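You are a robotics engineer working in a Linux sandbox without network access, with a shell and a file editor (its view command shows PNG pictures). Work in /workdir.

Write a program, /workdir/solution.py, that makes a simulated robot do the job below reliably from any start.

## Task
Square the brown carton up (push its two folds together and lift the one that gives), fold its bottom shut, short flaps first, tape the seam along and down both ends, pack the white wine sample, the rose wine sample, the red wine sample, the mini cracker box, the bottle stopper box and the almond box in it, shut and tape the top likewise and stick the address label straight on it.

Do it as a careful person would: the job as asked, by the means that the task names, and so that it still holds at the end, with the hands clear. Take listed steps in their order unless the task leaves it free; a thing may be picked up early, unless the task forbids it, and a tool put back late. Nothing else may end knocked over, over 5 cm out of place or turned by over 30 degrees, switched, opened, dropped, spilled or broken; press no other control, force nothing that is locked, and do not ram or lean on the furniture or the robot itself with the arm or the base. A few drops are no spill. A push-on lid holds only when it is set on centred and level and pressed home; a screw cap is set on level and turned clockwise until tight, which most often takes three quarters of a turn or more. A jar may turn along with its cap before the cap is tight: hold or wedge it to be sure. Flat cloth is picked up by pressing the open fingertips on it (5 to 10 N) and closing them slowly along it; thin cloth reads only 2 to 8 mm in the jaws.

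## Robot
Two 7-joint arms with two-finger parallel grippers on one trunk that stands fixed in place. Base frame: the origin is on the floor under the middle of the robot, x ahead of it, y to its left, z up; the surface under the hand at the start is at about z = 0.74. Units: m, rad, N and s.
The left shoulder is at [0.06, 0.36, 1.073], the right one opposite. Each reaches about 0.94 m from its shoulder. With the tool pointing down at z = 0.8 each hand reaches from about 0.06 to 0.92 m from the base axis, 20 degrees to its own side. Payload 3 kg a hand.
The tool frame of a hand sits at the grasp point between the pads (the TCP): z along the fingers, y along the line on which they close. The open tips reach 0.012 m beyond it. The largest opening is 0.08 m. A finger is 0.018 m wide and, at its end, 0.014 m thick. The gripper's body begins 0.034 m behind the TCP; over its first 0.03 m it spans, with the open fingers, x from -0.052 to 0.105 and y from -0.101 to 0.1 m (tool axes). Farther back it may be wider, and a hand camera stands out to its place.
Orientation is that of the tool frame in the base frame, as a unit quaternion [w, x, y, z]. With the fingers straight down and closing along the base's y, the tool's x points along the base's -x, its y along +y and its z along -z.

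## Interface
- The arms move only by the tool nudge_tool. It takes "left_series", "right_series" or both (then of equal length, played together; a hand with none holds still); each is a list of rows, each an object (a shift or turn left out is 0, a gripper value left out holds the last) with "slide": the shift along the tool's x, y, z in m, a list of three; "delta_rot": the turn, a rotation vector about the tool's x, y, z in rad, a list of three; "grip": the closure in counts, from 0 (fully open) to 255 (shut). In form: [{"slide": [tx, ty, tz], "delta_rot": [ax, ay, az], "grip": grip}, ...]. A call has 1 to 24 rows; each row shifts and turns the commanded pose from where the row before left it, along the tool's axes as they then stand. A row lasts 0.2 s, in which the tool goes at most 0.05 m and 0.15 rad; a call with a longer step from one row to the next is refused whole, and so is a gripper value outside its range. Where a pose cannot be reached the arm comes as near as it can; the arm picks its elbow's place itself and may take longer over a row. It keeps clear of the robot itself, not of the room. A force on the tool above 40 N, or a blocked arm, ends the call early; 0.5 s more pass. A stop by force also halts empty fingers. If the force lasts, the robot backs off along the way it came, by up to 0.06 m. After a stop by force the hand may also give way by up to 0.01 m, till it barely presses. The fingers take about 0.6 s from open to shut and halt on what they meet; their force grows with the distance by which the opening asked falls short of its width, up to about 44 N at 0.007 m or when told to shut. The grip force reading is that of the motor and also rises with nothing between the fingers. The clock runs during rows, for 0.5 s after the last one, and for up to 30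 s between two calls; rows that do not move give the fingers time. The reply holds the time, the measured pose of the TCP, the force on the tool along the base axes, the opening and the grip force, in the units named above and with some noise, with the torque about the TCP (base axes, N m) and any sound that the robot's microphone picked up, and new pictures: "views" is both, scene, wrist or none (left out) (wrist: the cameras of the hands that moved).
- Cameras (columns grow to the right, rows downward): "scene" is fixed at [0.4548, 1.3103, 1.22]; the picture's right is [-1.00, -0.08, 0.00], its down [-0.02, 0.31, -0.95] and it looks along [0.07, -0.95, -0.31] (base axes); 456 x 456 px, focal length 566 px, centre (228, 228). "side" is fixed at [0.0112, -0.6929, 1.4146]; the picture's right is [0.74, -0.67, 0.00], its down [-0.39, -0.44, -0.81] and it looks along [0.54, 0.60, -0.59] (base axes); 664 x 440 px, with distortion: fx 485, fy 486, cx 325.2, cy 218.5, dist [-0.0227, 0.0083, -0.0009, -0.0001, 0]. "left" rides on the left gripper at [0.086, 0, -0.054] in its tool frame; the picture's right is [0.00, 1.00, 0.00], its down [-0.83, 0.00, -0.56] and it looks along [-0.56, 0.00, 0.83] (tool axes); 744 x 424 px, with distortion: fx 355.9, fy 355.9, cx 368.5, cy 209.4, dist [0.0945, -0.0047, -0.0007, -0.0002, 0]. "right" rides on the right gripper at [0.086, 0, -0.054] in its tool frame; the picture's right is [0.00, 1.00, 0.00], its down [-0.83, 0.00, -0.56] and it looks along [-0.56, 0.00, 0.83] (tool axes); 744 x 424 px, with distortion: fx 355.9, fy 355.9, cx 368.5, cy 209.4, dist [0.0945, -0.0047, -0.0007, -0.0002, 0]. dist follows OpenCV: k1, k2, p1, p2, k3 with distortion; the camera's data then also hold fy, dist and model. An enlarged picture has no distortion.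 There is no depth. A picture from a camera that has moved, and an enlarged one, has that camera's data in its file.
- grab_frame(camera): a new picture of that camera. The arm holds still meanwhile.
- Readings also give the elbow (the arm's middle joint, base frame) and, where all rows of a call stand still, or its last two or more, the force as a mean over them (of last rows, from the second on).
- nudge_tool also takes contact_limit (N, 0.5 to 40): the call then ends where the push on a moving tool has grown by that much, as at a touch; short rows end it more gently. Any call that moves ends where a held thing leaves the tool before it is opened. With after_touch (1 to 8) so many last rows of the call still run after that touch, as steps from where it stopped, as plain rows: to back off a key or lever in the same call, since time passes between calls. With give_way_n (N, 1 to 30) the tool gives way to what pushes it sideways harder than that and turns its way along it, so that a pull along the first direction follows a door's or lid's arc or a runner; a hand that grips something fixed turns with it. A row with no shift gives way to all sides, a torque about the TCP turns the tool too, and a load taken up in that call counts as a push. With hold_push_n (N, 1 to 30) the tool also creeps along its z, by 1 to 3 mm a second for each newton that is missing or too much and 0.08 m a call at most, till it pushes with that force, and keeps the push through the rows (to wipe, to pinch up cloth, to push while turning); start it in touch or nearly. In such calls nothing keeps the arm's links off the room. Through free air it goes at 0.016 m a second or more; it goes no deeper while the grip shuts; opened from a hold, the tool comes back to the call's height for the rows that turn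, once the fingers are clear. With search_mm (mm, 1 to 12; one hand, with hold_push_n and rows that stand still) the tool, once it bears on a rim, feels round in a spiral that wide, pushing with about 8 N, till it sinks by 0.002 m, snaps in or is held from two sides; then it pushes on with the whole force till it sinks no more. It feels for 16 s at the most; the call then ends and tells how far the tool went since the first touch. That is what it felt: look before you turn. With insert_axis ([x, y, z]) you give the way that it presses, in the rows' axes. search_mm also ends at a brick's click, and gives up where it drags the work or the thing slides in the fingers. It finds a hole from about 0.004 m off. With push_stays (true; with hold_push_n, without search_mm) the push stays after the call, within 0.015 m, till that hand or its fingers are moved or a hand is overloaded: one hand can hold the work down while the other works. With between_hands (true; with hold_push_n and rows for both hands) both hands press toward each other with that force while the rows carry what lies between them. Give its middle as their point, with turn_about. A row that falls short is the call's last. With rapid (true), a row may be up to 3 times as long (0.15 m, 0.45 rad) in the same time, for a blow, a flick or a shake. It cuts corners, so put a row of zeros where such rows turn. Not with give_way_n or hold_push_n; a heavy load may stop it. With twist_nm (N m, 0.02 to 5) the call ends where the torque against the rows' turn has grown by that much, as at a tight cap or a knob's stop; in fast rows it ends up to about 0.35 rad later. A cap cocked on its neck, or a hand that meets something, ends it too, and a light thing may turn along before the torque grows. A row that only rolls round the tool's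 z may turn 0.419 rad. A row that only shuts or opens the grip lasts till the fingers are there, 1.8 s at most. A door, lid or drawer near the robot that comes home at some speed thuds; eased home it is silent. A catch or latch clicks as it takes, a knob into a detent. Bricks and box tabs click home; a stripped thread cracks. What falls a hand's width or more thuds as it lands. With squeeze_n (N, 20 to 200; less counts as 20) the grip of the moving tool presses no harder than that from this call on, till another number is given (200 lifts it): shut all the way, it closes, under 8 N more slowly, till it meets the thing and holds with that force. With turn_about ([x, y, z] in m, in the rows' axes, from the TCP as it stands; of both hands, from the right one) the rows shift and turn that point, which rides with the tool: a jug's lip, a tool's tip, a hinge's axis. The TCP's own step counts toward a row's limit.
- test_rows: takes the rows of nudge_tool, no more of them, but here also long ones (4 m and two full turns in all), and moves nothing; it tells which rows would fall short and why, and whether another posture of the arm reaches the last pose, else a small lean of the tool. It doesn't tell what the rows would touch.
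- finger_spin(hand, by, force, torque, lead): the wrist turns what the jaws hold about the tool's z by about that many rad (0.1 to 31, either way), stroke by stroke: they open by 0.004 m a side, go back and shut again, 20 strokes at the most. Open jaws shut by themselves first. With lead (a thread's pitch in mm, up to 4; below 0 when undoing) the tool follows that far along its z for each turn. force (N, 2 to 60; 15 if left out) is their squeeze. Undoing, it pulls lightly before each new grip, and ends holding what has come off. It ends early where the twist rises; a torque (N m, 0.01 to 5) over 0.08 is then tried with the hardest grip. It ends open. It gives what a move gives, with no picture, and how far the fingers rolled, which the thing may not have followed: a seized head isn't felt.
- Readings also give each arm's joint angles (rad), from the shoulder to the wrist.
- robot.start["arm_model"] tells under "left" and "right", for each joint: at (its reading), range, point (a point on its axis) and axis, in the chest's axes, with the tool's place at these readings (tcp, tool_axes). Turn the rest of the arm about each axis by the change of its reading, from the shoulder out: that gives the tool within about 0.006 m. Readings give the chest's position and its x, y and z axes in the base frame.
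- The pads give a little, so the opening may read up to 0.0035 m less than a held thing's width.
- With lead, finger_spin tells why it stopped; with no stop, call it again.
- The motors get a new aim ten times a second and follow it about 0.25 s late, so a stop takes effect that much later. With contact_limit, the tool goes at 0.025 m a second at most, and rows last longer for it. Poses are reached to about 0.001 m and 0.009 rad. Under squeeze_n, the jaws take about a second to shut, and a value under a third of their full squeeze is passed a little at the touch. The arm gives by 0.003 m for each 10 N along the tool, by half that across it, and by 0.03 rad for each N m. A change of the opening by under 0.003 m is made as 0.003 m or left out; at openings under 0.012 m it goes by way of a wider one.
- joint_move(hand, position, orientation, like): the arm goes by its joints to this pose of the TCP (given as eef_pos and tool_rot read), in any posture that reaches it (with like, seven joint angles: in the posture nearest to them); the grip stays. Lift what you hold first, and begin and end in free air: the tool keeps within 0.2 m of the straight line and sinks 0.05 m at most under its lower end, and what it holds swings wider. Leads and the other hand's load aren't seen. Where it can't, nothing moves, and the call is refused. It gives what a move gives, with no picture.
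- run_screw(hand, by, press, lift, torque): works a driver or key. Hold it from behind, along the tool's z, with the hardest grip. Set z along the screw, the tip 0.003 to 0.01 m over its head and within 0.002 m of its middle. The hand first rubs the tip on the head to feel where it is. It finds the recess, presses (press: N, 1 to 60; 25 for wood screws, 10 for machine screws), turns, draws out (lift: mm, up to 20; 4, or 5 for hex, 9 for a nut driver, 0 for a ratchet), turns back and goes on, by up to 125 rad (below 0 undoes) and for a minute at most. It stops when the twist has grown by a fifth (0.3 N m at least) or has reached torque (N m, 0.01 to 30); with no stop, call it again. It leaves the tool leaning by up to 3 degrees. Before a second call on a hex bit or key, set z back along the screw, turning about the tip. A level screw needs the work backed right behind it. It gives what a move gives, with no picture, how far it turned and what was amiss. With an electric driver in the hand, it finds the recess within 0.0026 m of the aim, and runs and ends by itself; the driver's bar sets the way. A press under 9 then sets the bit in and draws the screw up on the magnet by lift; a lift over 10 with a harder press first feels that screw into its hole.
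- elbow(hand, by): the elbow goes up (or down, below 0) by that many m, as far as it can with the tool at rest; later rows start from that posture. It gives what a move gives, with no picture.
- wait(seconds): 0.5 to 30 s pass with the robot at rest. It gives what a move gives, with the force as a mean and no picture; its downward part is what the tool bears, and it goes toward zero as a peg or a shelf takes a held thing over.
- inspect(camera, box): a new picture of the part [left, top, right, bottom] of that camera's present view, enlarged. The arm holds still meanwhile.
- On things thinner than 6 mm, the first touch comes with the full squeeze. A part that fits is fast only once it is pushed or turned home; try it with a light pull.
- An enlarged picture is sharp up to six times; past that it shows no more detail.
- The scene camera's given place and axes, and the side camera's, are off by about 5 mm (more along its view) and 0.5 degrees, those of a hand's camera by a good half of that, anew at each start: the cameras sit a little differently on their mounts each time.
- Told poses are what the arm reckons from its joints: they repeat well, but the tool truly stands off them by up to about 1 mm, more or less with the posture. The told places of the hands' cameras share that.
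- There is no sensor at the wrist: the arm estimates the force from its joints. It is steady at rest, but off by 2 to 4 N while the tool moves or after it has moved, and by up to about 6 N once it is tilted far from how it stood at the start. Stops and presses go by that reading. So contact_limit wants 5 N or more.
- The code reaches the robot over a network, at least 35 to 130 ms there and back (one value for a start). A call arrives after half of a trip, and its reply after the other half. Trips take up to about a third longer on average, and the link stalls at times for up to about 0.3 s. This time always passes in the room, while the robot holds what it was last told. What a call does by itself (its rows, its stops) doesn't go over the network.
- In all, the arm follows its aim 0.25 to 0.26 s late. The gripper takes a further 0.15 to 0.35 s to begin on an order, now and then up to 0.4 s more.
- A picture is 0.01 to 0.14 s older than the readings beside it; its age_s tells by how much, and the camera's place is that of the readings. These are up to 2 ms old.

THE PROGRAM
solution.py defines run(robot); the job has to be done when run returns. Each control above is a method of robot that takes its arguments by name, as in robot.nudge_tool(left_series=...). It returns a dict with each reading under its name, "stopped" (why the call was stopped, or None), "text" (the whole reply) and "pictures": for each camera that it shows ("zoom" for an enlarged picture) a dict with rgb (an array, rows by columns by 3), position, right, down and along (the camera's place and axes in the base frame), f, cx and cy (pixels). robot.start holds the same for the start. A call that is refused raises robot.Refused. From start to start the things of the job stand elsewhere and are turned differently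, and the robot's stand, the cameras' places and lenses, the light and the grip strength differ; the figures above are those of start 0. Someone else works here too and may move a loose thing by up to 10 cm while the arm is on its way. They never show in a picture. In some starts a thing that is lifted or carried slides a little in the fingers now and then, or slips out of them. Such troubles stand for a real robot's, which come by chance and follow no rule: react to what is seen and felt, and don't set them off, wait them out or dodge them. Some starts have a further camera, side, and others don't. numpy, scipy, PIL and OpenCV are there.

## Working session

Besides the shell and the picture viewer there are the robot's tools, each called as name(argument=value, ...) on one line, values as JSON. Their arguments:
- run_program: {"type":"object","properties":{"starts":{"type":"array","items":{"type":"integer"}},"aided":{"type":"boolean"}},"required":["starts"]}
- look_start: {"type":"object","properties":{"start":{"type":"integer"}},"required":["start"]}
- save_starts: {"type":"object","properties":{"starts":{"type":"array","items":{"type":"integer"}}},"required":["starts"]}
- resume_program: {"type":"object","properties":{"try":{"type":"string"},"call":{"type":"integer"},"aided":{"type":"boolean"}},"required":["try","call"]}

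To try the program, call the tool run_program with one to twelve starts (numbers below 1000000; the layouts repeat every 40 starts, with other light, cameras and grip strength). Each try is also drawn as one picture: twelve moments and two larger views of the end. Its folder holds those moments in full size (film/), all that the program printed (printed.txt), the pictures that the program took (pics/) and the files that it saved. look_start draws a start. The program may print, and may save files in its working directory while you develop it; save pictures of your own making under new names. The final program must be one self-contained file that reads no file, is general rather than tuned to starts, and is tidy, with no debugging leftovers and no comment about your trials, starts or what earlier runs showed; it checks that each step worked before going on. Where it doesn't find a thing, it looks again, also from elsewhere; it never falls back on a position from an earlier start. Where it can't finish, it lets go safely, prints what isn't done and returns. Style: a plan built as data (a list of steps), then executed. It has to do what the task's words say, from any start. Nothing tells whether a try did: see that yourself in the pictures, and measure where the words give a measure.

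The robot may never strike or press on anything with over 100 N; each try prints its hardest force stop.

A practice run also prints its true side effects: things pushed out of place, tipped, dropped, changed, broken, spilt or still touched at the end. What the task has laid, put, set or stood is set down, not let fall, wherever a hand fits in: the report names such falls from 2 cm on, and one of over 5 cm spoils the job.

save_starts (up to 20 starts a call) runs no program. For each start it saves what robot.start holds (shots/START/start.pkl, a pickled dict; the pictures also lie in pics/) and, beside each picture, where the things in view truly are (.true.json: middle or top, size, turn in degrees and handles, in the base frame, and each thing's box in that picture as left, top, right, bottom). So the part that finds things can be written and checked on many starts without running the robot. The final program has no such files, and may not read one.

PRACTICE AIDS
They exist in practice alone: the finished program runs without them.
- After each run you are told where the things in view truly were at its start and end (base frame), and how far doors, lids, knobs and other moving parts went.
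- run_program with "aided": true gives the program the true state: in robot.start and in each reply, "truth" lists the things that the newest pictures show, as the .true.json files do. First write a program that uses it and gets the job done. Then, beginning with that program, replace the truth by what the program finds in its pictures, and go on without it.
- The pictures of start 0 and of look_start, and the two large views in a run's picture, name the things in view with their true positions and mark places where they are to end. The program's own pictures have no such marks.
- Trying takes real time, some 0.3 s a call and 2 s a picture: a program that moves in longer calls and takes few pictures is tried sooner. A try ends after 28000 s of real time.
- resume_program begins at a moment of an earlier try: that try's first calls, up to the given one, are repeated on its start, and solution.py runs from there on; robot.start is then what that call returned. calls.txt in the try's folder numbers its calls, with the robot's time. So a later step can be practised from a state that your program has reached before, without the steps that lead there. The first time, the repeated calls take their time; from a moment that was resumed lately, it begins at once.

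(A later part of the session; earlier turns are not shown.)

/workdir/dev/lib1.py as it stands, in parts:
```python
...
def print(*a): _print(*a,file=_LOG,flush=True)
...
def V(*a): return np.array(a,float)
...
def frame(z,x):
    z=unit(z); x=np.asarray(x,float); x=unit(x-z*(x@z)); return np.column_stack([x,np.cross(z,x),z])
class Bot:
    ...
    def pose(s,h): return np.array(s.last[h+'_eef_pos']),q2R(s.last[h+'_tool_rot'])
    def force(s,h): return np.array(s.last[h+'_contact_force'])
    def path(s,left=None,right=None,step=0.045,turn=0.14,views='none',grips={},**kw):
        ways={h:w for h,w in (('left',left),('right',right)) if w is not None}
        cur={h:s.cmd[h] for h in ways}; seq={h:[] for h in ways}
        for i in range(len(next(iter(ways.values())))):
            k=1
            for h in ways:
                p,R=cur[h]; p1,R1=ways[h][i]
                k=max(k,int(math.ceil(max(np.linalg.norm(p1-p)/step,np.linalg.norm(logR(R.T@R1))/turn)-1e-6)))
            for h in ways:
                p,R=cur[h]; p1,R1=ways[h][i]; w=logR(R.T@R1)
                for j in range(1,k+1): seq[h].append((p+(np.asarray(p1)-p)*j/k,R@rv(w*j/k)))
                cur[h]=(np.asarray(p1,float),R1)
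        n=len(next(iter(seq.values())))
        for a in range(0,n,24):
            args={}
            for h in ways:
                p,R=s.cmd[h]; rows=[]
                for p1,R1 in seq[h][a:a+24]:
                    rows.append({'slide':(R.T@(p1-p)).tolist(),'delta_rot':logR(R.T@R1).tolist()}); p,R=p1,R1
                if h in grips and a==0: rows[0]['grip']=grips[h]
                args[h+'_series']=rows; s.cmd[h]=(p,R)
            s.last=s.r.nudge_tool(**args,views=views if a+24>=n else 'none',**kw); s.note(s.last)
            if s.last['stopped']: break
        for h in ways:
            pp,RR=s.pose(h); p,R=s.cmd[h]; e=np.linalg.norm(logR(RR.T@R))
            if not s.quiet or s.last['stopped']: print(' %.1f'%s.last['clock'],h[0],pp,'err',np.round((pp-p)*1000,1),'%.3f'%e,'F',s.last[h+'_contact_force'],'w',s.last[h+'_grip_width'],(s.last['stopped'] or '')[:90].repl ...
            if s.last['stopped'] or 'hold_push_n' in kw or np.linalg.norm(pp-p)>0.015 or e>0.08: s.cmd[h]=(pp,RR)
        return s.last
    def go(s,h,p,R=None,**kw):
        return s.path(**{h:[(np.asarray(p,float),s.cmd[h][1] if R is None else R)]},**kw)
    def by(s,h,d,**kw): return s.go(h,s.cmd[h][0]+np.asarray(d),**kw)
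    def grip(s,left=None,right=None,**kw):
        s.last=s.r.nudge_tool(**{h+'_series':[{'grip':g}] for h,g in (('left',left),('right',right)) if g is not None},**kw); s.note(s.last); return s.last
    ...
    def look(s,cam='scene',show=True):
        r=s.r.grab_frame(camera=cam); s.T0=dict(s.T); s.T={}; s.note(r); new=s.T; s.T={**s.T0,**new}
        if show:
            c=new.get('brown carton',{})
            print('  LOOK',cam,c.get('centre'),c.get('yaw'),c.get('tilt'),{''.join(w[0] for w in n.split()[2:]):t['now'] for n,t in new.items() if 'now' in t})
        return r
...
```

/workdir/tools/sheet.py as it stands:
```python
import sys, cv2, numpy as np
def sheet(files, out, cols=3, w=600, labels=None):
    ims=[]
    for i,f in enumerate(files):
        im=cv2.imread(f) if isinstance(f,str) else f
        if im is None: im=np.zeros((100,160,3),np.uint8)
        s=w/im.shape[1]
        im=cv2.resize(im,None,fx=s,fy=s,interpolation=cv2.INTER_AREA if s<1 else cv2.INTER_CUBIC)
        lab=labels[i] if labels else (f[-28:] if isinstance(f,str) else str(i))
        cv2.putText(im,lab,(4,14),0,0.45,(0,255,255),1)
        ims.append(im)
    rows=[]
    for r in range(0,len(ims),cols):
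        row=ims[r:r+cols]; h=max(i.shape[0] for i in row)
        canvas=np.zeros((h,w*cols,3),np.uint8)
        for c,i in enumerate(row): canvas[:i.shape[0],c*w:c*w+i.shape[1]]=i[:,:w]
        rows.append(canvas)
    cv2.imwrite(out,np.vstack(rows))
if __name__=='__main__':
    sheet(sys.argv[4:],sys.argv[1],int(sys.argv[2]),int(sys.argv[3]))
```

View /workdir/view/a.png

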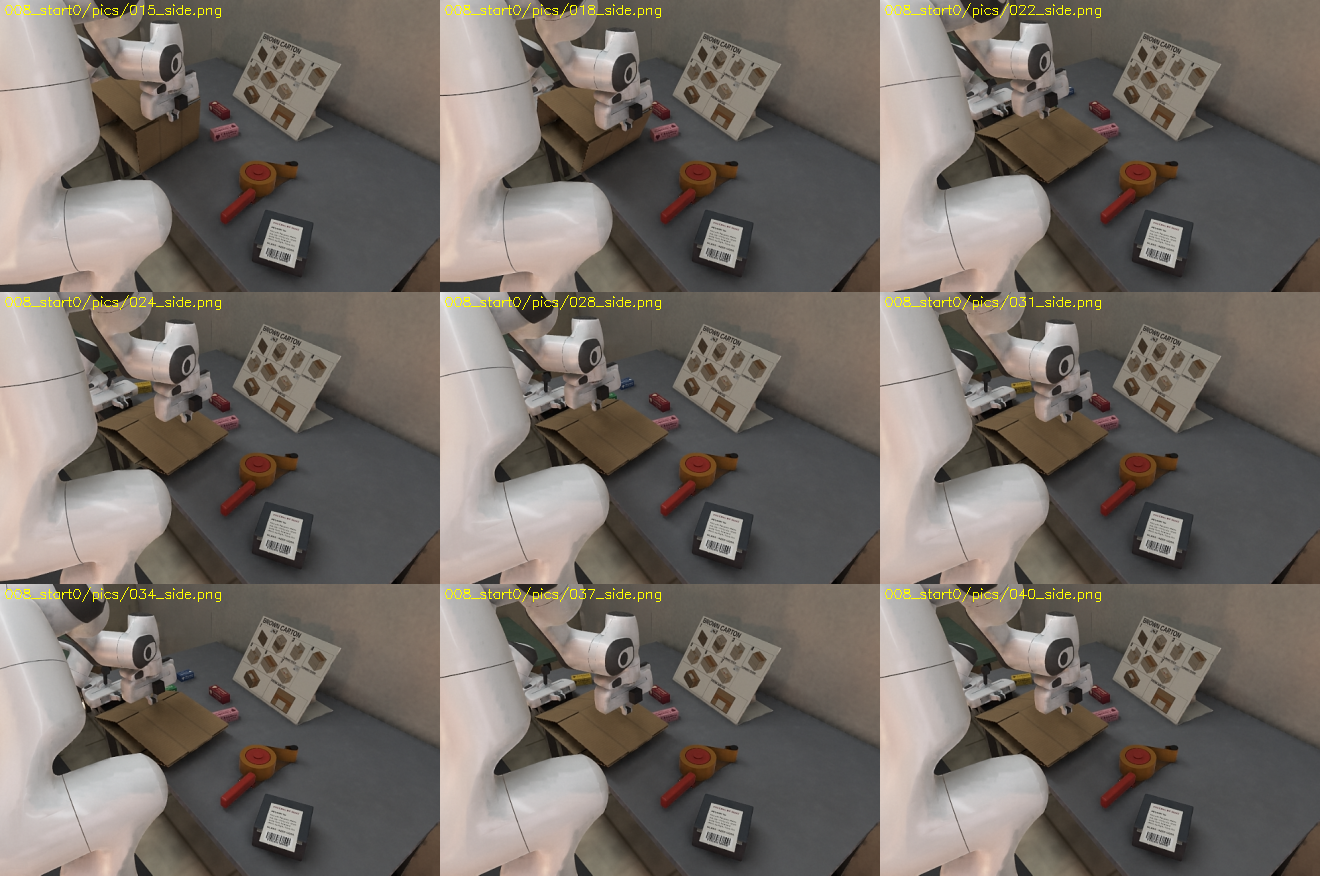

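```bash
cd /workdir; cat > dev/e3.py <<'EOF'
def run(robot):
    b=Bot(robot)
    c=b.T['brown carton']; a=D(c['yaw']); X=V(math.cos(a),math.sin(a),0); Y=np.cross(Z,X); C=V(*c['centre'][:2],0.74)
    b.grip(100,100)
    FL=C-0.12*X; FR=C+0.29*X
    def RL(t): return frame(-Z*math.cos(D(t))+X*math.sin(D(t)),X*math.cos(D(t))+Z*math.sin(D(t)))
    RR=frame(-Z,-X)
    b.path(left=[(FL-0.025*X+0.15*Z,RL(3))],right=[(FR+0.025*X+0.15*Z,RR)])
    b.path(left=[(FL-0.025*X+0.03*Z,RL(3))],right=[(FR+0.025*X+0.03*Z,RR)])
    b.path(left=[(FL-0.015*X+0.012*Z,RL(3))],right=[(FR+0.025*X+0.013*Z,RR)],step=0.004)
    b.by('right',-0.04*X,contact_limit=8,step=0.002)
    b.by('right',-0.016*X+0.006*Z,step=0.002)
    p0=b.pose('right')[0]; t0=3
    u=lambda t: X*math.cos(D(t))+Z*math.sin(D(t))
    n=lambda t: -X*math.sin(D(t))+Z*math.cos(D(t))
    b.path(right=[(p0+0.17*(u(t)-u(t0))-X*0.008*(1-t/34),RR) for t in np.linspace(3,32,10)[1:]])
    b.look('right'); print(b.force('left'),b.pose('left')[0])
    c=b.T['brown carton']; C=V(*c['centre'][:2],0.74); FL=C-0.12*X+0.003*Z; PV=C+0.12*X+0.003*Z
    def right(t,dz=None):
        if dz is None: dz=np.interp(t,[32,60,70],[0.006,-0.025,-0.028])
        return (PV+0.17*u(t)+np.interp(t,[32,90,150],[0.009,0.011,0.07])*X*0+(0.010+(0.035/math.tan(D(180-t)) if t>90 else 0)*0)*X+Z*dz,RR)
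    def left(t):
        R=RL(max(3,t-30)); tip=V(*(FL-0.003*X)[:2],0.7405+0.018*math.sin(D(max(3,t-30))))
        return (tip-0.012*R[:,2]-0.009*R[:,0],R)
    ts=np.linspace(32,70,13)[1:]
    b.path(right=[right(t) for t in ts],left=[left(t) for t in ts]); b.look('side')
    b.by('right',-0.015*Z,contact_limit=6,step=0.002); b.look('side')
    dz=(b.pose('right')[0]-right(70,0)[0])@Z; print('dz',dz)
    dz-=0.002
    b.by('right',-0.002*Z)
    b.by('left',-0.02*X); b.look('side')
    b.go('left',FL-0.18*X+0.25*Z,RL(20))
    b.path(right=[right(t,dz) for t in np.linspace(70,90,8)]); b.look('side')
    def over(t):
        # fingertip on the leaning wall, palm on the top
        p,R=right(t,dz); return (p+X*(0.043/math.tan(D(180-t)) if t>90 else 0),R)
    for top in (110,130,145):
        b.path(right=[over(t) for t in np.linspace(90,top,12)]); b.look('side')
        b.path(right=[(over(t)[0]+0.005*Z,RR) for t in np.linspace(top,75,16)]); b.look('side')
        b.path(right=[over(t) for t in np.linspace(75,90,5)])
    b.by('right',0.03*X+0.03*Z); b.look('side')
    robot.wait(seconds=10); b.look('side')
EOF
cat dev/lib1.py dev/e3.py > solution.py
```

```text
(no output)
```

run_program(starts=[0], aided=true)

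```text
start 0: the program ran to its end; ended at 67 s after 37 calls; force stops 1, the hardest at 54 N; side effects: none; picture: runs/009_start0/film.png
truly, at the start (base frame, m): brown carton middle [0.475, 0.146, 0.742], turned -84.0 degrees; white wine sample middle [0.635, 0.31, 0.758], turned -8.0 degrees; brown carton inside top [0.431, 0.142, 0.828], turned -84.0 degrees; rose wine sample middle [0.698, 0.016, 0.758], turned 163.0 degrees; red wine sample middle [0.795, 0.149, 0.758], turned -98.0 degrees; mini cracker box middle [0.629, 0.478, 0.757], turned -26.0 degrees; bottle stopper box middle [0.515, 0.422, 0.756], turned 83.0 degrees; almond box middle [0.8, 0.382, 0.755], turned 174.0 degrees; address label middle [0.428, -0.456, 0.815], turned -63.0 degrees; brown carton back wall middle [0.492, -0.023, 0.752], turned to 178.0 degrees (shut 90.0, open 0.0); brown carton back top flap middle [0.585, -0.013, 0.752], turned to 0.0 degrees (shut 90.0, open 0.0); brown carton right top flap middle [0.585, -0.049, 0.745], turned to -0.0 degrees (shut 90.0, open 0.0); brown carton right wall middle [0.495, -0.058, 0.745], turned to 2.0 degrees (shut 90.0, open 0.0); brown carton back bottom flap middle [0.399, -0.032, 0.752], turned to 0.0 degrees (shut 90.0, open 0.0); brown carton right bottom flap middle [0.406, -0.066, 0.745], turned to -0.0 degrees (shut 90.0, open 0.0); brown carton front top flap middle [0.569, 0.156, 0.742], turned to 0.0 degrees (shut 90.0, open 0.0)
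truly, at the end (base frame, m): brown carton middle [0.467, 0.202, 0.742], turned -84.0 degrees; white wine sample middle [0.638, 0.328, 0.758], turned -27.0 degrees; brown carton inside top [0.422, 0.197, 0.828], turned -84.0 degrees; rose wine sample middle [0.698, 0.016, 0.758], turned 163.0 degrees; red wine sample middle [0.795, 0.149, 0.758], turned -98.0 degrees; mini cracker box middle [0.629, 0.478, 0.757], turned -26.0 degrees; bottle stopper box middle [0.515, 0.422, 0.756], turned 83.0 degrees; almond box middle [0.8, 0.382, 0.755], turned 174.0 degrees; address label middle [0.428, -0.456, 0.815], turned -63.0 degrees; brown carton back wall middle [0.483, 0.036, 0.779], turned to 168.5 degrees (shut 90.0, open 0.0); brown carton right wall middle [0.487, -0.001, 0.759], turned to 11.5 degrees (shut 90.0, open 0.0); brown carton back top flap middle [0.577, 0.045, 0.779], turned to 0.1 degrees (shut 90.0, open 0.0); brown carton back bottom flap middle [0.39, 0.026, 0.779], turned to 0.1 degrees (shut 90.0, open 0.0); brown carton right top flap middle [0.577, 0.008, 0.759], turned to -0.1 degrees (shut 90.0, open 0.0); brown carton right bottom flap middle [0.398, -0.01, 0.759], turned to -0.1 degrees (shut 90.0, open 0.0); brown carton front top flap middle [0.56, 0.211, 0.742], turned to 0.0 degrees (shut 90.0, open 0.0)
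truly, parts that move: brown carton back wall turns from 90 (shut) to 0 (open) degrees: 178 at the start, 127.6 to 178 on the way, 168.5 at the end; brown carton back top flap turns from 90 (shut) to 0 (open) degrees: 0 at the start, 0 to 0.1 on the way, 0.1 at the end; brown carton right top flap turns from 90 (shut) to 0 (open) degrees: -0 at the start, -0.1 to -0 on the way, -0.1 at the end; brown carton right wall turns from 90 (shut) to 0 (open) degrees: 2 at the start, 2 to 52.4 on the way, 11.5 at the end; brown carton back bottom flap turns from 90 (shut) to 0 (open) degrees: 0 at the start, 0 to 0.1 on the way, 0.1 at the end; brown carton right bottom flap turns from 90 (shut) to 0 (open) degrees: -0 at the start, -0.1 to -0 on the way, -0.1 at the end; brown carton front top flap turns from 90 (shut) to 0 (open) degrees: 0 at the start, 0 to 0.1 on the way, 0 at the end; brown carton left wall turns from 90 (shut) to 0 (open) degrees: 2 at the start, 2 to 52.4 on the way, 11.5 at the end
```

```bash
cd /workdir; R=$(ls -d runs/* | tail -1); tail -n +7 $R/log.txt; python3 tools/sheet.py view/a.png 4 400 $(ls $R/pics/*side.png | tail -12)
```

```text
 11.1 r [ 0.5059 -0.1428  0.7542] err [  2.2 -15.3   1.2] 0.002 F [0.6, -1.1, 1.0] w 0.049  row 15 (right hand):  changed by as much as was asked; the
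 13.5 r [ 0.5042 -0.1361  0.7586] err [-0.  -9.2 -1.6] 0.009 F [3.0, -20.9, -0.4] w 0.049 
 16.0 r [ 0.502  -0.1153  0.8406] err [ 0.5 -5.1  0.8] 0.006 F [1.6, -9.9, 4.0] w 0.049 
  LOOK right [0.472, 0.157, 0.742] -84.0 0 {'lw': 32.4, 'rw': 32.4, 'ltf': 0.0, 'lbf': 0.0, 'bw': 147.6, 'rtf': -0.0, 'rbf': -0.0}
[-2.  16.1 -0.4] [0.4596 0.2869 0.7527]
 18.8 l [0.4585 0.3034 0.7567] err [0.9 9.5 1.2] 0.209 F [0.0, 3.4, -4.3] w 0.049  row 10 (right hand):  passed its limit at 54 N (the readin
 18.8 r [ 0.4997 -0.0682  0.8762] err [  8.  -38.1   1.5] 0.004 F [0.8, -0.5, 1.5] w 0.049  row 10 (right hand):  passed its limit at 54 N (the readin
  LOOK side [0.472, 0.169, 0.752] -84.0 1 {'rw': 49.6, 'lw': 49.6, 'rtf': -0.0, 'rbf': -0.0, 'ltf': 0.2, 'lbf': 0.0, 'bw': 130.4}
 21.2 r [ 0.4987 -0.0693  0.8611] err [-1.  -1.1 -0.1] 0.004 F [1.3, -2.9, 3.6] w 0.049 
  LOOK side [0.472, 0.169, 0.746] -84.0 2 {'rw': 52.4, 'lw': 52.4, 'rtf': -0.0, 'rbf': -0.0, 'ltf': 0.2, 'lbf': 0.0, 'bw': 127.6}
dz -0.0416477455336044
 22.3 r [ 0.4985 -0.0695  0.8586] err [-1.2 -1.3 -0.6] 0.005 F [1.9, -3.0, 2.7] w 0.0491 
 23.2 l [0.4564 0.3218 0.7566] err [-0.  -1.5 -0.1] 0.003 F [-0.8, 0.5, -3.2] w 0.049 
  LOOK side [0.47, 0.189, 0.754] -84.0 3 {'lw': 38.7, 'rbf': -0.0, 'ltf': 0.2, 'lbf': 0.0, 'bw': 141.3, 'btf': 0.0, 'ftf': 0.1}
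 25.4 l [0.4411 0.4532 0.9936] err [ 0.5 -2.2  0.6] 0.006 F [1.1, 0.0, -4.1] w 0.049 
 27.7 r [0.4839 0.0275 0.8686] err [-1.7 -0.2 -0.8] 0.003 F [0.1, 0.4, 0.1] w 0.049 
  LOOK side [0.467, 0.202, 0.742] -84.0 0 {'bw': 168.5, 'rw': 11.5, 'bbf': 0.1, 'btf': 0.1, 'rbf': -0.1, 'rtf': -0.1, 'fbf': 0.0}
 30.9 r [0.4798 0.069  0.8576] err [-1.3 -1.  -1.5] 0.003 F [-0.5, 0.2, 0.8] w 0.049 
  LOOK side [0.467, 0.202, 0.742] -84.0 0 {'bw': 168.5, 'rw': 11.5, 'bbf': 0.1, 'btf': 0.1, 'rbf': -0.1, 'rtf': -0.1, 'lw': 11.5}
 35.0 r [ 0.4882 -0.0166  0.8672] err [-2.  -0.6 -1.4] 0.003 F [0.5, 2.1, -0.5] w 0.049 
  LOOK side [0.467, 0.202, 0.742] -84.0 0 {'bw': 168.5, 'rw': 11.5, 'bbf': 0.1, 'btf': 0.1, 'rbf': -0.1, 'rtf': -0.1, 'fbf': 0.0}
 36.9 r [0.4836 0.0275 0.8678] err [-2.  -0.2 -1.6] 0.003 F [0.1, 1.2, -0.3] w 0.049 
 39.9 r [0.476  0.1    0.8285] err [-1.9 -0.5 -1.1] 0.003 F [0.0, 1.2, 0.5] w 0.049 
  LOOK side [0.467, 0.202, 0.742] -84.0 0 {'bw': 168.5, 'bbf': 0.1, 'rw': 11.5, 'btf': 0.1, 'rbf': -0.1, 'rtf': -0.1, 'lw': 11.5}
 43.9 r [ 0.4885 -0.017   0.8673] err [-1.7 -1.  -1.3] 0.003 F [-0.3, 1.7, 0.2] w 0.049 
  LOOK side [0.467, 0.202, 0.742] -84.0 0 {'bw': 168.5, 'rw': 11.5, 'bbf': 0.1, 'btf': 0.1, 'rbf': -0.1, 'rtf': -0.1, 'fbf': 0.0}
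 45.7 r [0.4842 0.0271 0.8681] err [-1.4 -0.6 -1.3] 0.000 F [-0.4, 1.4, 0.6] w 0.049 
 48.8 r [0.4753 0.1044 0.7959] err [-2.2 -0.7 -1. ] 0.003 F [0.1, 1.3, 0.7] w 0.049 
  LOOK side [0.467, 0.202, 0.742] -84.0 0 {'bw': 168.5, 'rw': 11.5, 'bbf': 0.1, 'btf': 0.1, 'lw': 11.5, 'rbf': -0.1, 'fbf': 0.0}
 52.8 r [ 0.4885 -0.0165  0.8672] err [-1.7 -0.5 -1.4] 0.003 F [-0.1, 1.9, 1.2] w 0.049 
  LOOK side [0.467, 0.202, 0.742] -84.0 0 {'bw': 168.5, 'rw': 11.5, 'bbf': 0.1, 'btf': 0.1, 'rbf': -0.1, 'rtf': -0.1, 'fbf': 0.0}
 54.6 r [0.4845 0.0283 0.8682] err [-1.1  0.6 -1.2] 0.003 F [0.0, 0.2, 0.5] w 0.049 
 55.6 r [ 0.4874 -0.0023  0.8981] err [-1.3 -0.2 -1.3] 0.003 F [0.6, 1.2, -0.7] w 0.049 
  LOOK side [0.467, 0.202, 0.742] -84.0 0 {'bw': 168.5, 'rw': 11.5, 'btf': 0.1, 'bbf': 0.1, 'rtf': -0.1, 'rbf': -0.1, 'ftf': 0.0}
  LOOK side [0.467, 0.202, 0.742] -84.0 0 {'bw': 168.5, 'rw': 11.5, 'btf': 0.1, 'bbf': 0.1, 'rtf': -0.1, 'rbf': -0.1, 'ftf': 0.0}
```

```bash
cd /workdir; cat > tools/ortho.py <<'EOF'
import pickle,sys,numpy as np,cv2
sys.path.insert(0,'tools'); from sheet import sheet
def proj(c,P):
    d=P-c['position']; z=d@c['along']; x=d@c['right']/z; y=d@c['down']/z
    k=c.get('dist',np.zeros(5)); r2=x*x+y*y; g=1+k[0]*r2+k[1]*r2*r2
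    u=c['cx']+c['f']*(x*g+2*k[2]*x*y+k[3]*(r2+2*x*x)); v=c['cy']+c.get('fy',c['f'])*(y*g+k[2]*(r2+2*y*y)+2*k[3]*x*y)
    bad=(z<0.01)|(r2>2.5); u[bad]=-1; v[bad]=-1
    return u,v
def ortho(c,res=0.004):
    xs=np.arange(1.25,0.15,-res); ys=np.arange(0.95,-0.95,-res)
    P=np.stack([*np.meshgrid(xs,ys,indexing='ij'),np.full((len(xs),len(ys)),0.745)],-1)
    u,v=proj(c,P); return cv2.remap(c['rgb'][...,::-1].copy(),u.astype('f4'),v.astype('f4'),cv2.INTER_LINEAR)
if __name__=='__main__':
    ims=[];L=[]
    for s in sys.argv[1:]:
        st=pickle.load(open(f'shots/{s}/start.pkl','rb')); o=None
        for n in ('side','scene'):
            i=ortho(st['pictures'][n])
            if o is None: o=i
            else:
                g=o.astype(int); m=(g.sum(2)==0)|((g.min(2)>135)&(i.sum(2)>0)); o[m]=i[m]
        for x in (0.3,0.6,0.9): cv2.line(o,(0,int((1.25-x)/0.004)),(999,int((1.25-x)/0.004)),(255,255,0),1)
        for y in (-.6,-.3,0,.3,.6): cv2.line(o,(int((0.95-y)/0.004),0),(int((0.95-y)/0.004),999),(255,255,0),1)
        ims.append(o);L.append(s)
    sheet(ims,'view/a.png',4,440,L)
EOF
python3 tools/ortho.py 0 1 4 6 8 9 11 12 14 20 22 24 25 28 29 18; python3 - <<'EOF'
import pickle
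for s in range(30):
    p=pickle.load(open(f'/workdir/shots/{s}/start.pkl','rb'))['pictures']
    print(s,p['scene']['position'].round(2),p['scene']['f'],p['scene']['rgb'].shape[:2],p['side']['position'].round(2),p['left']['f'],p['left']['rgb'].shape[:2],end=' | ' if s%2==0 else '\n')
EOF
```

```text
0 [0.45 1.31 1.22] 565.6 (456, 456) [ 0.01 -0.69  1.41] 355.9 (424, 744) | 1 [ 0.13 -1.01  1.33] 426.0 (456, 456) [-0.13 -1.32  2.1 ] 355.9 (424, 744)
2 [ 0.28 -0.87  1.23] 451.1 (456, 456) [-0.01  0.55  1.4 ] 355.9 (424, 744) | 3 [-0.1   0.7   1.31] 471.7 (456, 456) [0.06 1.38 1.96] 355.9 (424, 744)
4 [-0.15 -1.55  1.49] 626.4 (456, 456) [ 0.43 -0.81  1.57] 355.9 (424, 744) | 5 [0.45 0.99 1.21] 334.0 (456, 456) [ 0.13 -1.11  2.17] 355.9 (424, 744)
6 [0.29 1.14 1.41] 626.4 (456, 456) [0.78 0.43 1.72] 355.9 (424, 744) | 7 [ 0.25 -0.98  1.29] 475.9 (456, 456) [1.03 0.59 1.47] 355.9 (424, 744)
8 [ 0.38 -0.87  1.14] 447.6 (456, 456) [-0.08  1.11  1.59] 355.9 (424, 744) | 9 [ 0.45 -0.86  1.23] 389.0 (456, 456) [0.76 0.77 1.56] 355.9 (424, 744)
10 [0.08 1.24 1.25] 626.4 (456, 456) [0.51 0.82 1.52] 355.9 (424, 744) | 11 [0.22 0.93 1.09] 460.8 (456, 456) [ 0.2  -0.84  1.39] 355.9 (424, 744)
12 [ 0.3  -1.01  1.18] 538.7 (456, 456) [0.88 0.78 1.98] 355.9 (424, 744) | 13 [0.27 0.86 1.17] 387.9 (456, 456) [ 0.23 -0.66  1.67] 355.9 (424, 744)
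14 [0.21 1.13 1.26] 542.3 (456, 456) [0.04 1.55 1.99] 355.9 (424, 744) | 15 [ 0.38 -0.85  1.23] 415.2 (456, 456) [ 0.32 -1.28  1.97] 355.9 (424, 744)
16 [ 0.06 -1.17  1.27] 608.5 (456, 456) [-0.64  1.33  2.3 ] 355.9 (424, 744) | 17 [ 0.03 -0.65  1.29] 430.4 (456, 456) [0.18 0.65 1.5 ] 355.9 (424, 744)
18 [ 0.03 -0.87  1.31] 410.1 (456, 456) [1.06 0.33 1.7 ] 355.9 (424, 744) | 19 [0.51 1.06 1.22] 446.4 (456, 456) [0.5  1.05 1.89] 355.9 (424, 744)
20 [0.3  1.12 1.32] 626.4 (456, 456) [-0.01 -1.05  1.74] 355.9 (424, 744) | 21 [ 0.17 -0.8   1.24] 402.4 (456, 456) [0.59 0.88 1.53] 355.9 (424, 744)
22 [ 0.18 -0.79  1.13] 382.5 (456, 456) [0.92 0.64 1.65] 355.9 (424, 744) | 23 [ 0.12 -0.85  1.14] 432.9 (456, 456) [-0.02  1.01  1.62] 355.9 (424, 744)
24 [ 0.26 -0.69  1.2 ] 434.1 (456, 456) [0.16 0.97 1.42] 355.9 (424, 744) | 25 [0.13 0.6  1.27] 456.9 (456, 456) [ 0.24 -0.68  1.63] 355.9 (424, 744)
26 [ 0.16 -0.84  1.23] 371.8 (456, 456) [0.96 0.54 1.69] 355.9 (424, 744) | 27 [0.07 1.1  1.37] 626.4 (456, 456) [1.16 0.93 1.64] 355.9 (424, 744)
28 [0.62 0.98 1.14] 551.3 (456, 456) [0.45 0.67 1.65] 355.9 (424, 744) | 29 [ 0.41 -0.84  1.27] 416.5 (456, 456) [ 0.7  -0.54  1.71] 355.9 (424, 744)
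```

View /workdir/view/a.png

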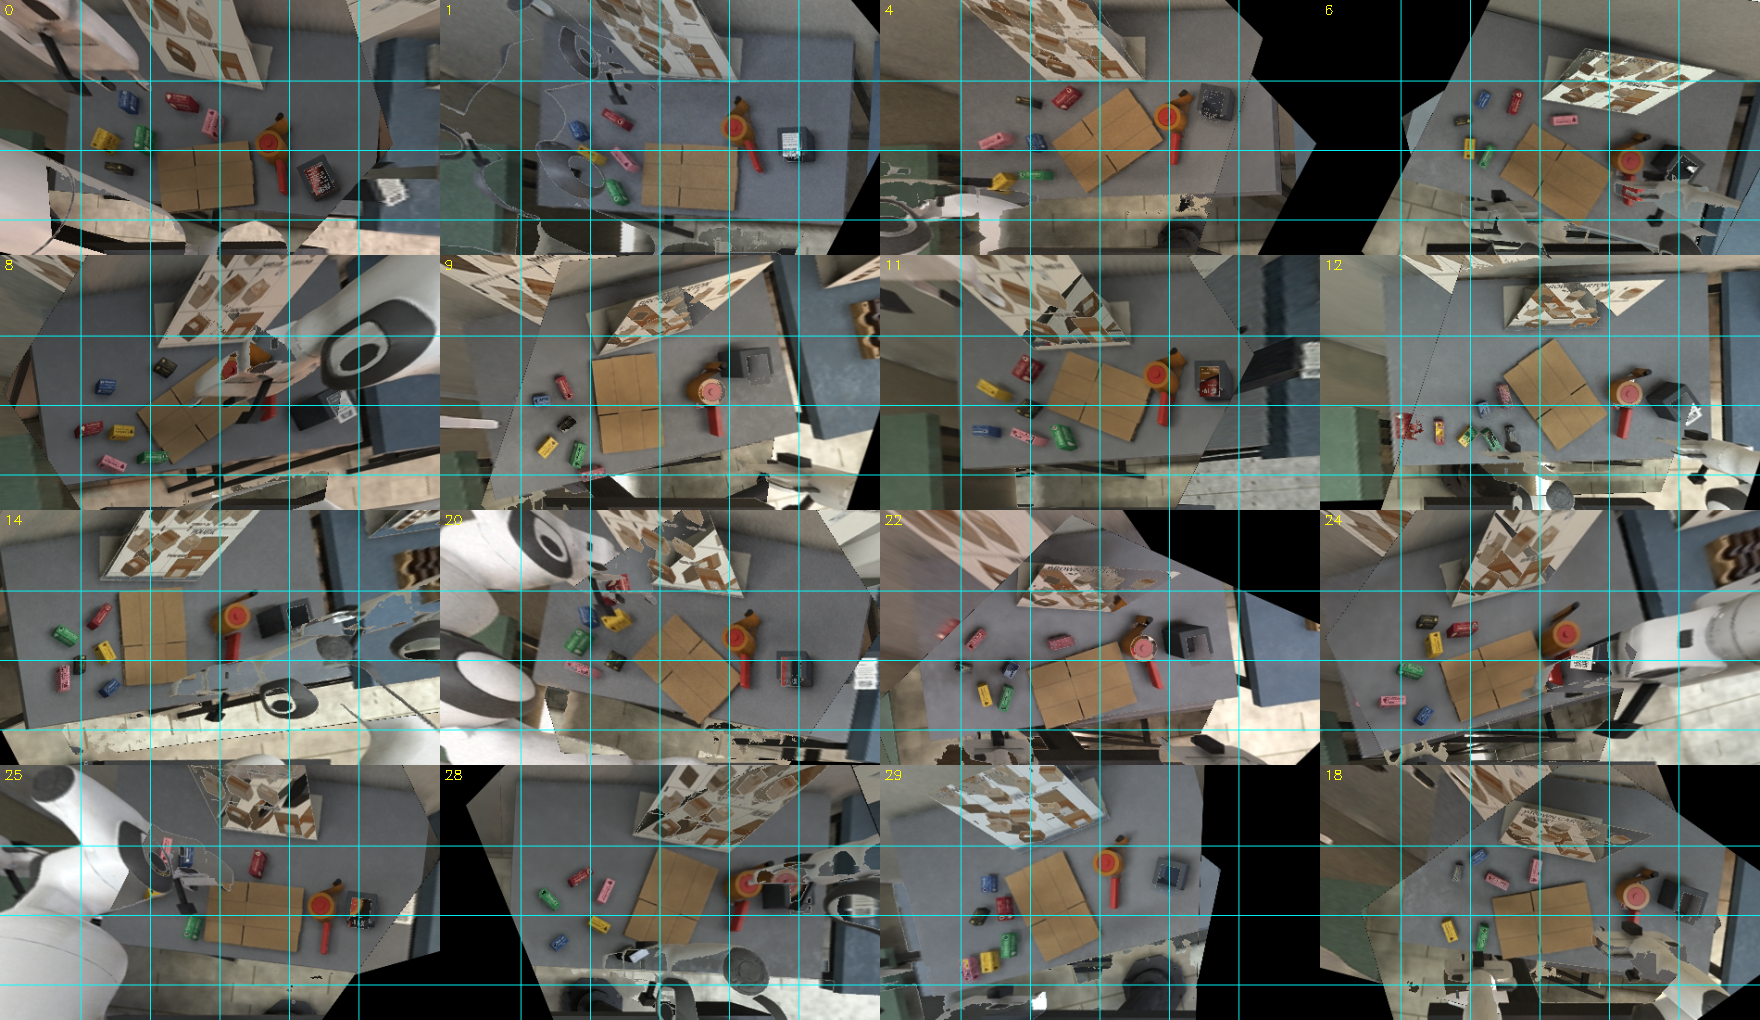

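```bash
cd /workdir
cat > tools/kin.py <<'EOF'
import numpy as np, pickle, math
from scipy.spatial.transform import Rotation as Rot
np.set_printoptions(precision=3,suppress=True,linewidth=200)
def rv(v):
    v=np.asarray(v,float); a=math.sqrt(v@v)
    if a<1e-12: return np.eye(3)
    x,y,z=v/a; K=np.array([[0,-z,y],[z,0,-x],[-y,x,0]]); return np.eye(3)+math.sin(a)*K+(1-math.cos(a))*K@K
def logR(R): return Rot.from_matrix(R).as_rotvec()
def unit(v): v=np.asarray(v,float); return v/np.linalg.norm(v)
def frame(z,x):
    z=unit(z); x=np.asarray(x,float); x=unit(x-z*(x@z)); return np.column_stack([x,np.cross(z,x),z])
def V(*a): return np.array(a,float)
D=math.radians; Z=V(0,0,1)
class Arm:
    def __init__(s,st,h):
        m=st['arm_model'][h]; o=np.array(st['chest position'])
        s.at=np.array(m['at']); s.lim=np.array(m['range']); s.pt=np.array(m['point'])+o; s.ax=np.array(m['axis']); s.ax/=np.linalg.norm(s.ax,axis=1)[:,None]
        s.tcp=np.array(m['tcp'])+o; s.R=np.array(m['tool_axes']).T
    def fk(s,q):
        R=np.eye(3); t=np.zeros(3); P=[];A=[]
        for i in range(7):
            p=R@s.pt[i]+t; a=R@s.ax[i]; P.append(p);A.append(a)
            Q=rv(a*(q[i]-s.at[i])); R=Q@R; t=Q@(t-p)+p
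        return R@s.tcp+t,R@s.R,np.array(P),np.array(A)
    def ik(s,p,R,q,n=40,avoid=0.3):
        q=np.array(q,float); mid=s.lim.mean(1); half=(s.lim[:,1]-s.lim[:,0])/2
        for k in range(n):
            pp,RR,P,A=s.fk(q); e=np.r_[p-pp,0.3*logR(R@RR.T)]
            J=np.vstack([np.cross(A,pp-P).T,0.3*A.T]); Ji=J.T@np.linalg.inv(J@J.T+1e-4*np.eye(6))
            m=half-abs(q-mid); g=-np.sign(q-mid)*np.maximum(0,0.5-m)*avoid
            dq=Ji@e+(np.eye(7)-Ji@J)@g
            dq*=min(1,0.3/max(1e-9,abs(dq).max())); q=np.clip(q+dq,s.lim[:,0],s.lim[:,1])
            if abs(dq).max()<1e-3: break
        pp,RR,P,A=s.fk(q); return q,np.linalg.norm(np.r_[p-pp,0.3*logR(R@RR.T)])
    def track(s,way,q):
        out=[]
        for p1,R1 in way:
            p,R,_,_=s.fk(q); w=logR(R.T@R1); k=int(max(np.linalg.norm(p1-p)/0.05,np.linalg.norm(w)/0.15))+1
            for j in range(1,k+1): q,e=s.ik(p+(p1-p)*j/k,R@rv(w*j/k),q,8 if j<k else 30)
            out.append((q,e,float(np.minimum(q-s.lim[:,0],s.lim[:,1]-q).min())))
        return out
st=pickle.load(open('/workdir/shots/0/start.pkl','rb')); ARM={h:Arm(st,h) for h in ('left','right')}
def show(h,way,q=None):
    a=ARM[h]; r=a.track(way,a.at if q is None else q)
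    for q,e,m in r: print(h[0],q,'e%.3f m%.2f'%(e,m),'elb',a.fk(q)[2][3],'wr',a.fk(q)[2][5])
    return r[-1][0]
EOF
cat > /tmp/t.py <<'EOF'
import sys; sys.path.insert(0,'/workdir/tools'); from kin import *
X=V(0,-1,0)
for x,y in ((0.46,0.29),(0.6,0.2),(0.6,0.1)):
    print(x,y); show('left',[(V(x,y,0.76),frame(-Z*math.cos(D(t))+X*math.sin(D(t)),X*math.cos(D(t))+Z*math.sin(D(t)))) for t in (0,20,40,70,90)])
print('right');show('right',[(V(0.6,-0.1,0.9),frame(-Z*math.cos(D(t))-X*math.sin(D(t)),-X*math.cos(D(t))+Z*math.sin(D(t)))) for t in (0,20,40,70,90)])
print('right, camera out');show('right',[(V(0.6,-0.1,0.9),frame(-Z,V(-1,-1,0)))]+[(V(0.6,-0.1,0.9),frame(-Z*math.cos(D(t))-X*math.sin(D(t)),X*math.cos(D(t))-Z*math.sin(D(t)))) for t in (0,20,40,70,90)])
print('left, camera out');show('left',[(V(0.6,0.1,0.9),frame(-Z,V(-1,1,0)))]+[(V(0.6,0.1,0.9),frame(-Z*math.cos(D(t))+X*math.sin(D(t)),-X*math.cos(D(t))-Z*math.sin(D(t)))) for t in (0,20,40,70,90)])
EOF
python3 /tmp/t.py
```

```text
0.46 0.29
l [ 0.285  0.369 -0.068  2.652  0.198  0.124  1.595] e0.000 m0.39 elb [0.245 0.311 1.338] wr [0.372 0.292 0.967]
l [-0.535  0.458  0.633  2.627  0.614  0.146  1.008] e0.000 m0.41 elb [0.256 0.419 1.327] wr [0.386 0.317 0.971]
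l [-0.947  0.644  0.861  2.57   0.729  0.325  0.688] e0.000 m0.47 elb [0.247 0.512 1.293] wr [0.404 0.371 0.962]
l [-1.176  0.937  0.822  2.415  0.678  0.735  0.498] e0.000 m0.62 elb [0.227 0.602 1.215] wr [0.418 0.458 0.904]
l [-1.23   1.157  0.753  2.262  0.625  1.033  0.455] e0.000 m0.57 elb [0.218 0.636 1.145] wr [0.421 0.497 0.839]
0.6 0.2
l [ 0.546  0.621 -0.229  2.122  0.322  0.431  1.634] e0.000 m0.44 elb [0.283 0.246 1.283] wr [0.512 0.206 0.967]
l [0.117 0.609 0.148 2.133 0.689 0.407 1.17 ] e0.000 m0.90 elb [0.305 0.319 1.285] wr [0.519 0.239 0.966]
l [-0.214  0.683  0.392  2.092  0.973  0.556  0.779] e0.000 m0.95 elb [0.32  0.384 1.27 ] wr [0.538 0.285 0.959]
l [-0.493  0.898  0.51   1.975  1.111  0.947  0.491] e0.000 m0.83 elb [0.336 0.462 1.214] wr [0.559 0.368 0.904]
l [-0.597  1.105  0.54   1.844  1.1    1.227  0.422] e0.000 m0.62 elb [0.344 0.501 1.152] wr [0.564 0.407 0.84 ]
0.6 0.1
l [ 0.867  0.729 -0.401  1.968  0.524  0.547  1.673] e0.000 m0.40 elb [0.257 0.177 1.258] wr [0.512 0.109 0.967]
l [ 0.518  0.667 -0.081  2.009  0.899  0.469  1.217] e0.000 m0.86 elb [0.289 0.237 1.27 ] wr [0.517 0.142 0.965]
l [0.216 0.691 0.146 1.994 1.247 0.599 0.777] e0.000 m1.04 elb [0.316 0.291 1.264] wr [0.538 0.185 0.959]
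l [-0.065  0.844  0.268  1.926  1.456  1.021  0.431] e0.000 m0.88 elb [0.35  0.357 1.223] wr [0.563 0.267 0.906]
l [-0.191  1.026  0.318  1.819  1.463  1.321  0.336] e0.000 m0.70 elb [0.37  0.393 1.169] wr [0.571 0.307 0.843]
right
r [ 1.068  0.466 -0.646  2.017  0.394  0.782  1.759] e0.000 m0.32 elb [ 0.2   -0.208  1.326] wr [ 0.514 -0.116  1.107]
r [ 0.881  0.398 -0.498  2.084  0.815  0.723  1.369] e0.000 m0.71 elb [ 0.211 -0.239  1.336] wr [ 0.514 -0.154  1.101]
r [ 0.683  0.392 -0.375  2.099  1.223  0.853  0.982] e0.000 m0.94 elb [ 0.228 -0.263  1.336] wr [ 0.527 -0.196  1.09 ]
r [ 0.446  0.497 -0.287  2.087  1.606  1.29   0.617] e0.000 m0.95 elb [ 0.269 -0.286  1.313] wr [ 0.549 -0.27   1.038]
r [ 0.306  0.638 -0.217  2.04   1.746  1.624  0.489] e0.000 m1.00 elb [ 0.307 -0.301  1.279] wr [ 0.559 -0.307  0.978]
right, camera out
r [ 0.345  0.378  0.107  2.03  -0.059  0.736 -0.297] e0.000 m1.01 elb [ 0.239 -0.287  1.336] wr [ 0.522 -0.141  1.107]
r [ 0.227  0.386  0.23   2.029 -0.128  0.74  -1.036] e0.000 m1.01 elb [ 0.244 -0.298  1.335] wr [ 0.524 -0.145  1.107]
r [-0.026  0.379  0.438  2.129  0.317  0.559 -1.457] e0.000 m0.91 elb [ 0.247 -0.33   1.339] wr [ 0.513 -0.18   1.091]
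r [-0.323  0.456  0.699  2.149  0.778  0.551 -1.936] e0.000 m0.89 elb [ 0.263 -0.372  1.329] wr [ 0.518 -0.209  1.079]
r [-0.63   0.707  0.899  2.112  1.14   0.763 -2.427] e0.000 m0.93 elb [ 0.296 -0.452  1.28 ] wr [ 0.542 -0.272  1.033]
r [-0.724  0.931  0.922  2.054  1.194  0.971 -2.597] e0.000 m0.80 elb [ 0.316 -0.499  1.221] wr [ 0.555 -0.307  0.975]
left, camera out
l [ 0.139  0.394  0.32   2.029 -0.179  0.744 -0.217] e0.000 m1.01 elb [0.248 0.307 1.335] wr [0.526 0.147 1.107]
l [ 0.017  0.415  0.447  2.026 -0.257  0.754 -0.951] e0.000 m1.01 elb [0.255 0.321 1.332] wr [0.528 0.151 1.107]
l [-0.257  0.433  0.667  2.138  0.127  0.537 -1.329] e0.000 m0.90 elb [0.258 0.359 1.333] wr [0.515 0.191 1.087]
l [-0.591  0.594  0.969  2.182  0.462  0.449 -1.732] e0.000 m0.86 elb [0.277 0.423 1.309] wr [0.513 0.222 1.068]
l [-0.901  1.052  1.2    2.17   0.632  0.484 -2.143] e0.000 m0.68 elb [0.3   0.539 1.204] wr [0.526 0.278 1.016]
l [-0.938  1.244  1.167  2.095  0.818  0.699 -2.418] e0.000 m0.48 elb [0.304 0.565 1.144] wr [0.542 0.307 0.966]
```

```bash
cd /workdir; python3 - <<'EOF'
s=open('dev/lib1.py').read()
s=s.replace("'w',s.last[h+'_grip_width'],","'w',s.last[h+'_grip_width'],s.last[h+'_joint angles'] if e>0.03 else '',")
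s=s.replace("{''.join(w[0] for w in n.split()[2:]):t['now'] for n,t in new.items() if 'now' in t})","' '.join('%s=%.0f'%(''.join(w[0] for w in n.split()[2:]),t['now']) for n,t in sorted(new.items()) if 'now' in t and (abs(t['now'])>0.6)))")
open('dev/lib1.py','w').write(s)
EOF
cat > dev/e3.py <<'EOF'
def run(robot):
    b=Bot(robot)
    c=b.T['brown carton']; a=D(c['yaw']); X=V(math.cos(a),math.sin(a),0); Y=np.cross(Z,X); C=V(*c['centre'][:2],0.74)
    b.grip(100,100)
    FL=C-0.12*X; FR=C+0.29*X
    def RH(t,cam): return frame(-Z*math.cos(D(t))+X*math.sin(D(t)),cam*(X*math.cos(D(t))+Z*math.sin(D(t))))
    RL=RH(2,-1); RR=RH(0,1)
    b.path(left=[(FL-0.025*X+0.15*Z,RL)],right=[(FR+0.018*X+0.15*Z,RR)])
    b.path(left=[(FL-0.025*X+0.05*Z,RL)],right=[(FR+0.018*X+0.05*Z,RR)])
    b.path(left=[(FL-0.015*X+0.012*Z,RL)],right=[(FR+0.018*X+0.013*Z,RR)],step=0.004)
    b.by('right',-0.04*X,contact_limit=8,step=0.002)
    b.by('right',-0.016*X+0.006*Z,step=0.002)
    p0=b.pose('right')[0]; t0=3
    u=lambda t: X*math.cos(D(t))+Z*math.sin(D(t))
    b.path(right=[(p0+0.17*(u(t)-u(t0))-X*0.008*(1-t/34),RR) for t in np.linspace(3,32,10)[1:]])
    b.look('scene'); print(b.force('left'),b.pose('left')[0])
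    c=b.T['brown carton']; C=V(*c['centre'][:2],0.74); FL=C-0.12*X+0.003*Z; PV=C+0.12*X+0.003*Z
    off=b.pose('right')[0]-PV-0.17*u(32); print('off',off@X,off@Z)
    def right(t,pre=0.002):
        R=RH(np.interp(t,[32,70],[0,45]),1); F=PV+(0.17-pre)*u(t)+0.002*Z
        return (F+0.0095*R[:,0]+np.interp(t,[32,60],[-0.004,-0.001])*R[:,2],R)
    pl=b.cmd['left'][0]
    def left(t): return (pl-X*np.interp(t,[52,75],[0,0.03])+Z*np.interp(t,[52,56],[0,0.002]),RL)
    for lo,hi in ((32,52),(52,62),(62,75),(75,90)):
        ts=np.linspace(lo,hi,8)[1:]
        b.path(right=[right(t) for t in ts],left=[left(t) for t in ts]); b.look('side')
        if hi==75: b.go('left',FL-0.20*X+0.2*Z-0.1*Y)
    for top in (110,125,140):
        b.path(right=[right(t) for t in np.linspace(90,top,12)]); b.look('side')
        b.path(right=[right(t,0) for t in np.linspace(top,75,16)]); b.look('side')
        b.path(right=[right(t) for t in np.linspace(75,90,5)])
    b.by('right',0.03*X+0.03*Z); b.look('side')
    robot.wait(seconds=10); b.look('side')
EOF
cat dev/lib1.py dev/e3.py > solution.py
```

```text
(no output)
```

run_program(starts=[7], aided=true)

```text
start 7: the program ran to its end; ended at 59 s after 36 calls; force stops 1, the hardest at 43 N; side effects: none; picture: runs/010_start7/film.png
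truly, at the start (base frame, m): brown carton middle [0.593, 0.024, 0.742], turned -100.0 degrees; white wine sample middle [0.623, 0.329, 0.758], turned -35.0 degrees; brown carton inside top [0.549, 0.032, 0.828], turned -100.0 degrees; rose wine sample middle [0.821, -0.024, 0.758], turned 86.0 degrees; red wine sample middle [0.719, 0.226, 0.758], turned 1.0 degrees; mini cracker box middle [0.539, 0.413, 0.757], turned 88.0 degrees; bottle stopper box middle [0.423, 0.128, 0.756], turned 70.0 degrees; almond box middle [0.734, 0.352, 0.755], turned 167.0 degrees; address label middle [0.539, -0.576, 0.815], turned -90.0 degrees; brown carton back wall middle [0.563, -0.143, 0.752], turned to 178.0 degrees (shut 90.0, open 0.0); brown carton right wall middle [0.557, -0.178, 0.745], turned to 2.0 degrees (shut 90.0, open 0.0); brown carton back bottom flap middle [0.471, -0.126, 0.752], turned to 0.0 degrees (shut 90.0, open 0.0); brown carton right bottom flap middle [0.468, -0.161, 0.745], turned to -0.0 degrees (shut 90.0, open 0.0); brown carton back top flap middle [0.655, -0.16, 0.752], turned to 0.0 degrees (shut 90.0, open 0.0); brown carton right top flap middle [0.645, -0.193, 0.745], turned to -0.0 degrees (shut 90.0, open 0.0); brown carton left bottom flap middle [0.511, 0.075, 0.749], turned to 0.0 degrees (shut 90.0, open 0.0)
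truly, at the end (base frame, m): brown carton middle [0.596, 0.031, 0.742], turned -100.0 degrees; white wine sample middle [0.623, 0.329, 0.758], turned -35.0 degrees; brown carton inside top [0.552, 0.039, 0.828], turned -100.0 degrees; rose wine sample middle [0.821, -0.024, 0.758], turned 86.0 degrees; red wine sample middle [0.719, 0.226, 0.758], turned 1.0 degrees; mini cracker box middle [0.539, 0.413, 0.757], turned 88.0 degrees; bottle stopper box middle [0.423, 0.128, 0.756], turned 70.0 degrees; almond box middle [0.734, 0.352, 0.755], turned 167.0 degrees; address label middle [0.539, -0.576, 0.815], turned -90.0 degrees; brown carton left wall middle [0.602, 0.066, 0.749], turned to 2.0 degrees (shut 90.0, open 0.0); brown carton left bottom flap middle [0.513, 0.081, 0.748], turned to 0.3 degrees (shut 90.0, open 0.0); brown carton left top flap middle [0.69, 0.05, 0.748], turned to 0.3 degrees (shut 90.0, open 0.0); brown carton front bottom flap middle [0.503, 0.048, 0.742], turned to 0.0 degrees (shut 90.0, open 0.0); brown carton front top flap middle [0.688, 0.015, 0.742], turned to 0.0 degrees (shut 90.0, open 0.0); brown carton back wall middle [0.566, -0.136, 0.752], turned to 178.0 degrees (shut 90.0, open 0.0); brown carton right wall middle [0.56, -0.171, 0.745], turned to 2.0 degrees (shut 90.0, open 0.0)
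truly, parts that move: brown carton back wall turns from 90 (shut) to 0 (open) degrees: 178 at the start, 177.9 to 178 on the way, 178 at the end; brown carton right wall turns from 90 (shut) to 0 (open) degrees: 2 at the start, 2 to 2.1 on the way, 2 at the end; brown carton back bottom flap turns from 90 (shut) to 0 (open) degrees: 0 at the start, 0 to 0.4 on the way, 0.4 at the end; brown carton right bottom flap turns from 90 (shut) to 0 (open) degrees: -0 at the start, -0 to -0 on the way, -0 at the end; brown carton back top flap turns from 90 (shut) to 0 (open) degrees: 0 at the start, 0 to 0.4 on the way, 0.4 at the end; brown carton right top flap turns from 90 (shut) to 0 (open) degrees: -0 at the start, -0 to -0 on the way, -0 at the end; brown carton left bottom flap turns from 90 (shut) to 0 (open) degrees: 0 at the start, 0 to 0.3 on the way, 0.3 at the end; brown carton left wall turns from 90 (shut) to 0 (open) degrees: 2 at the start, 2 to 2.1 on the way, 2 at the end
```

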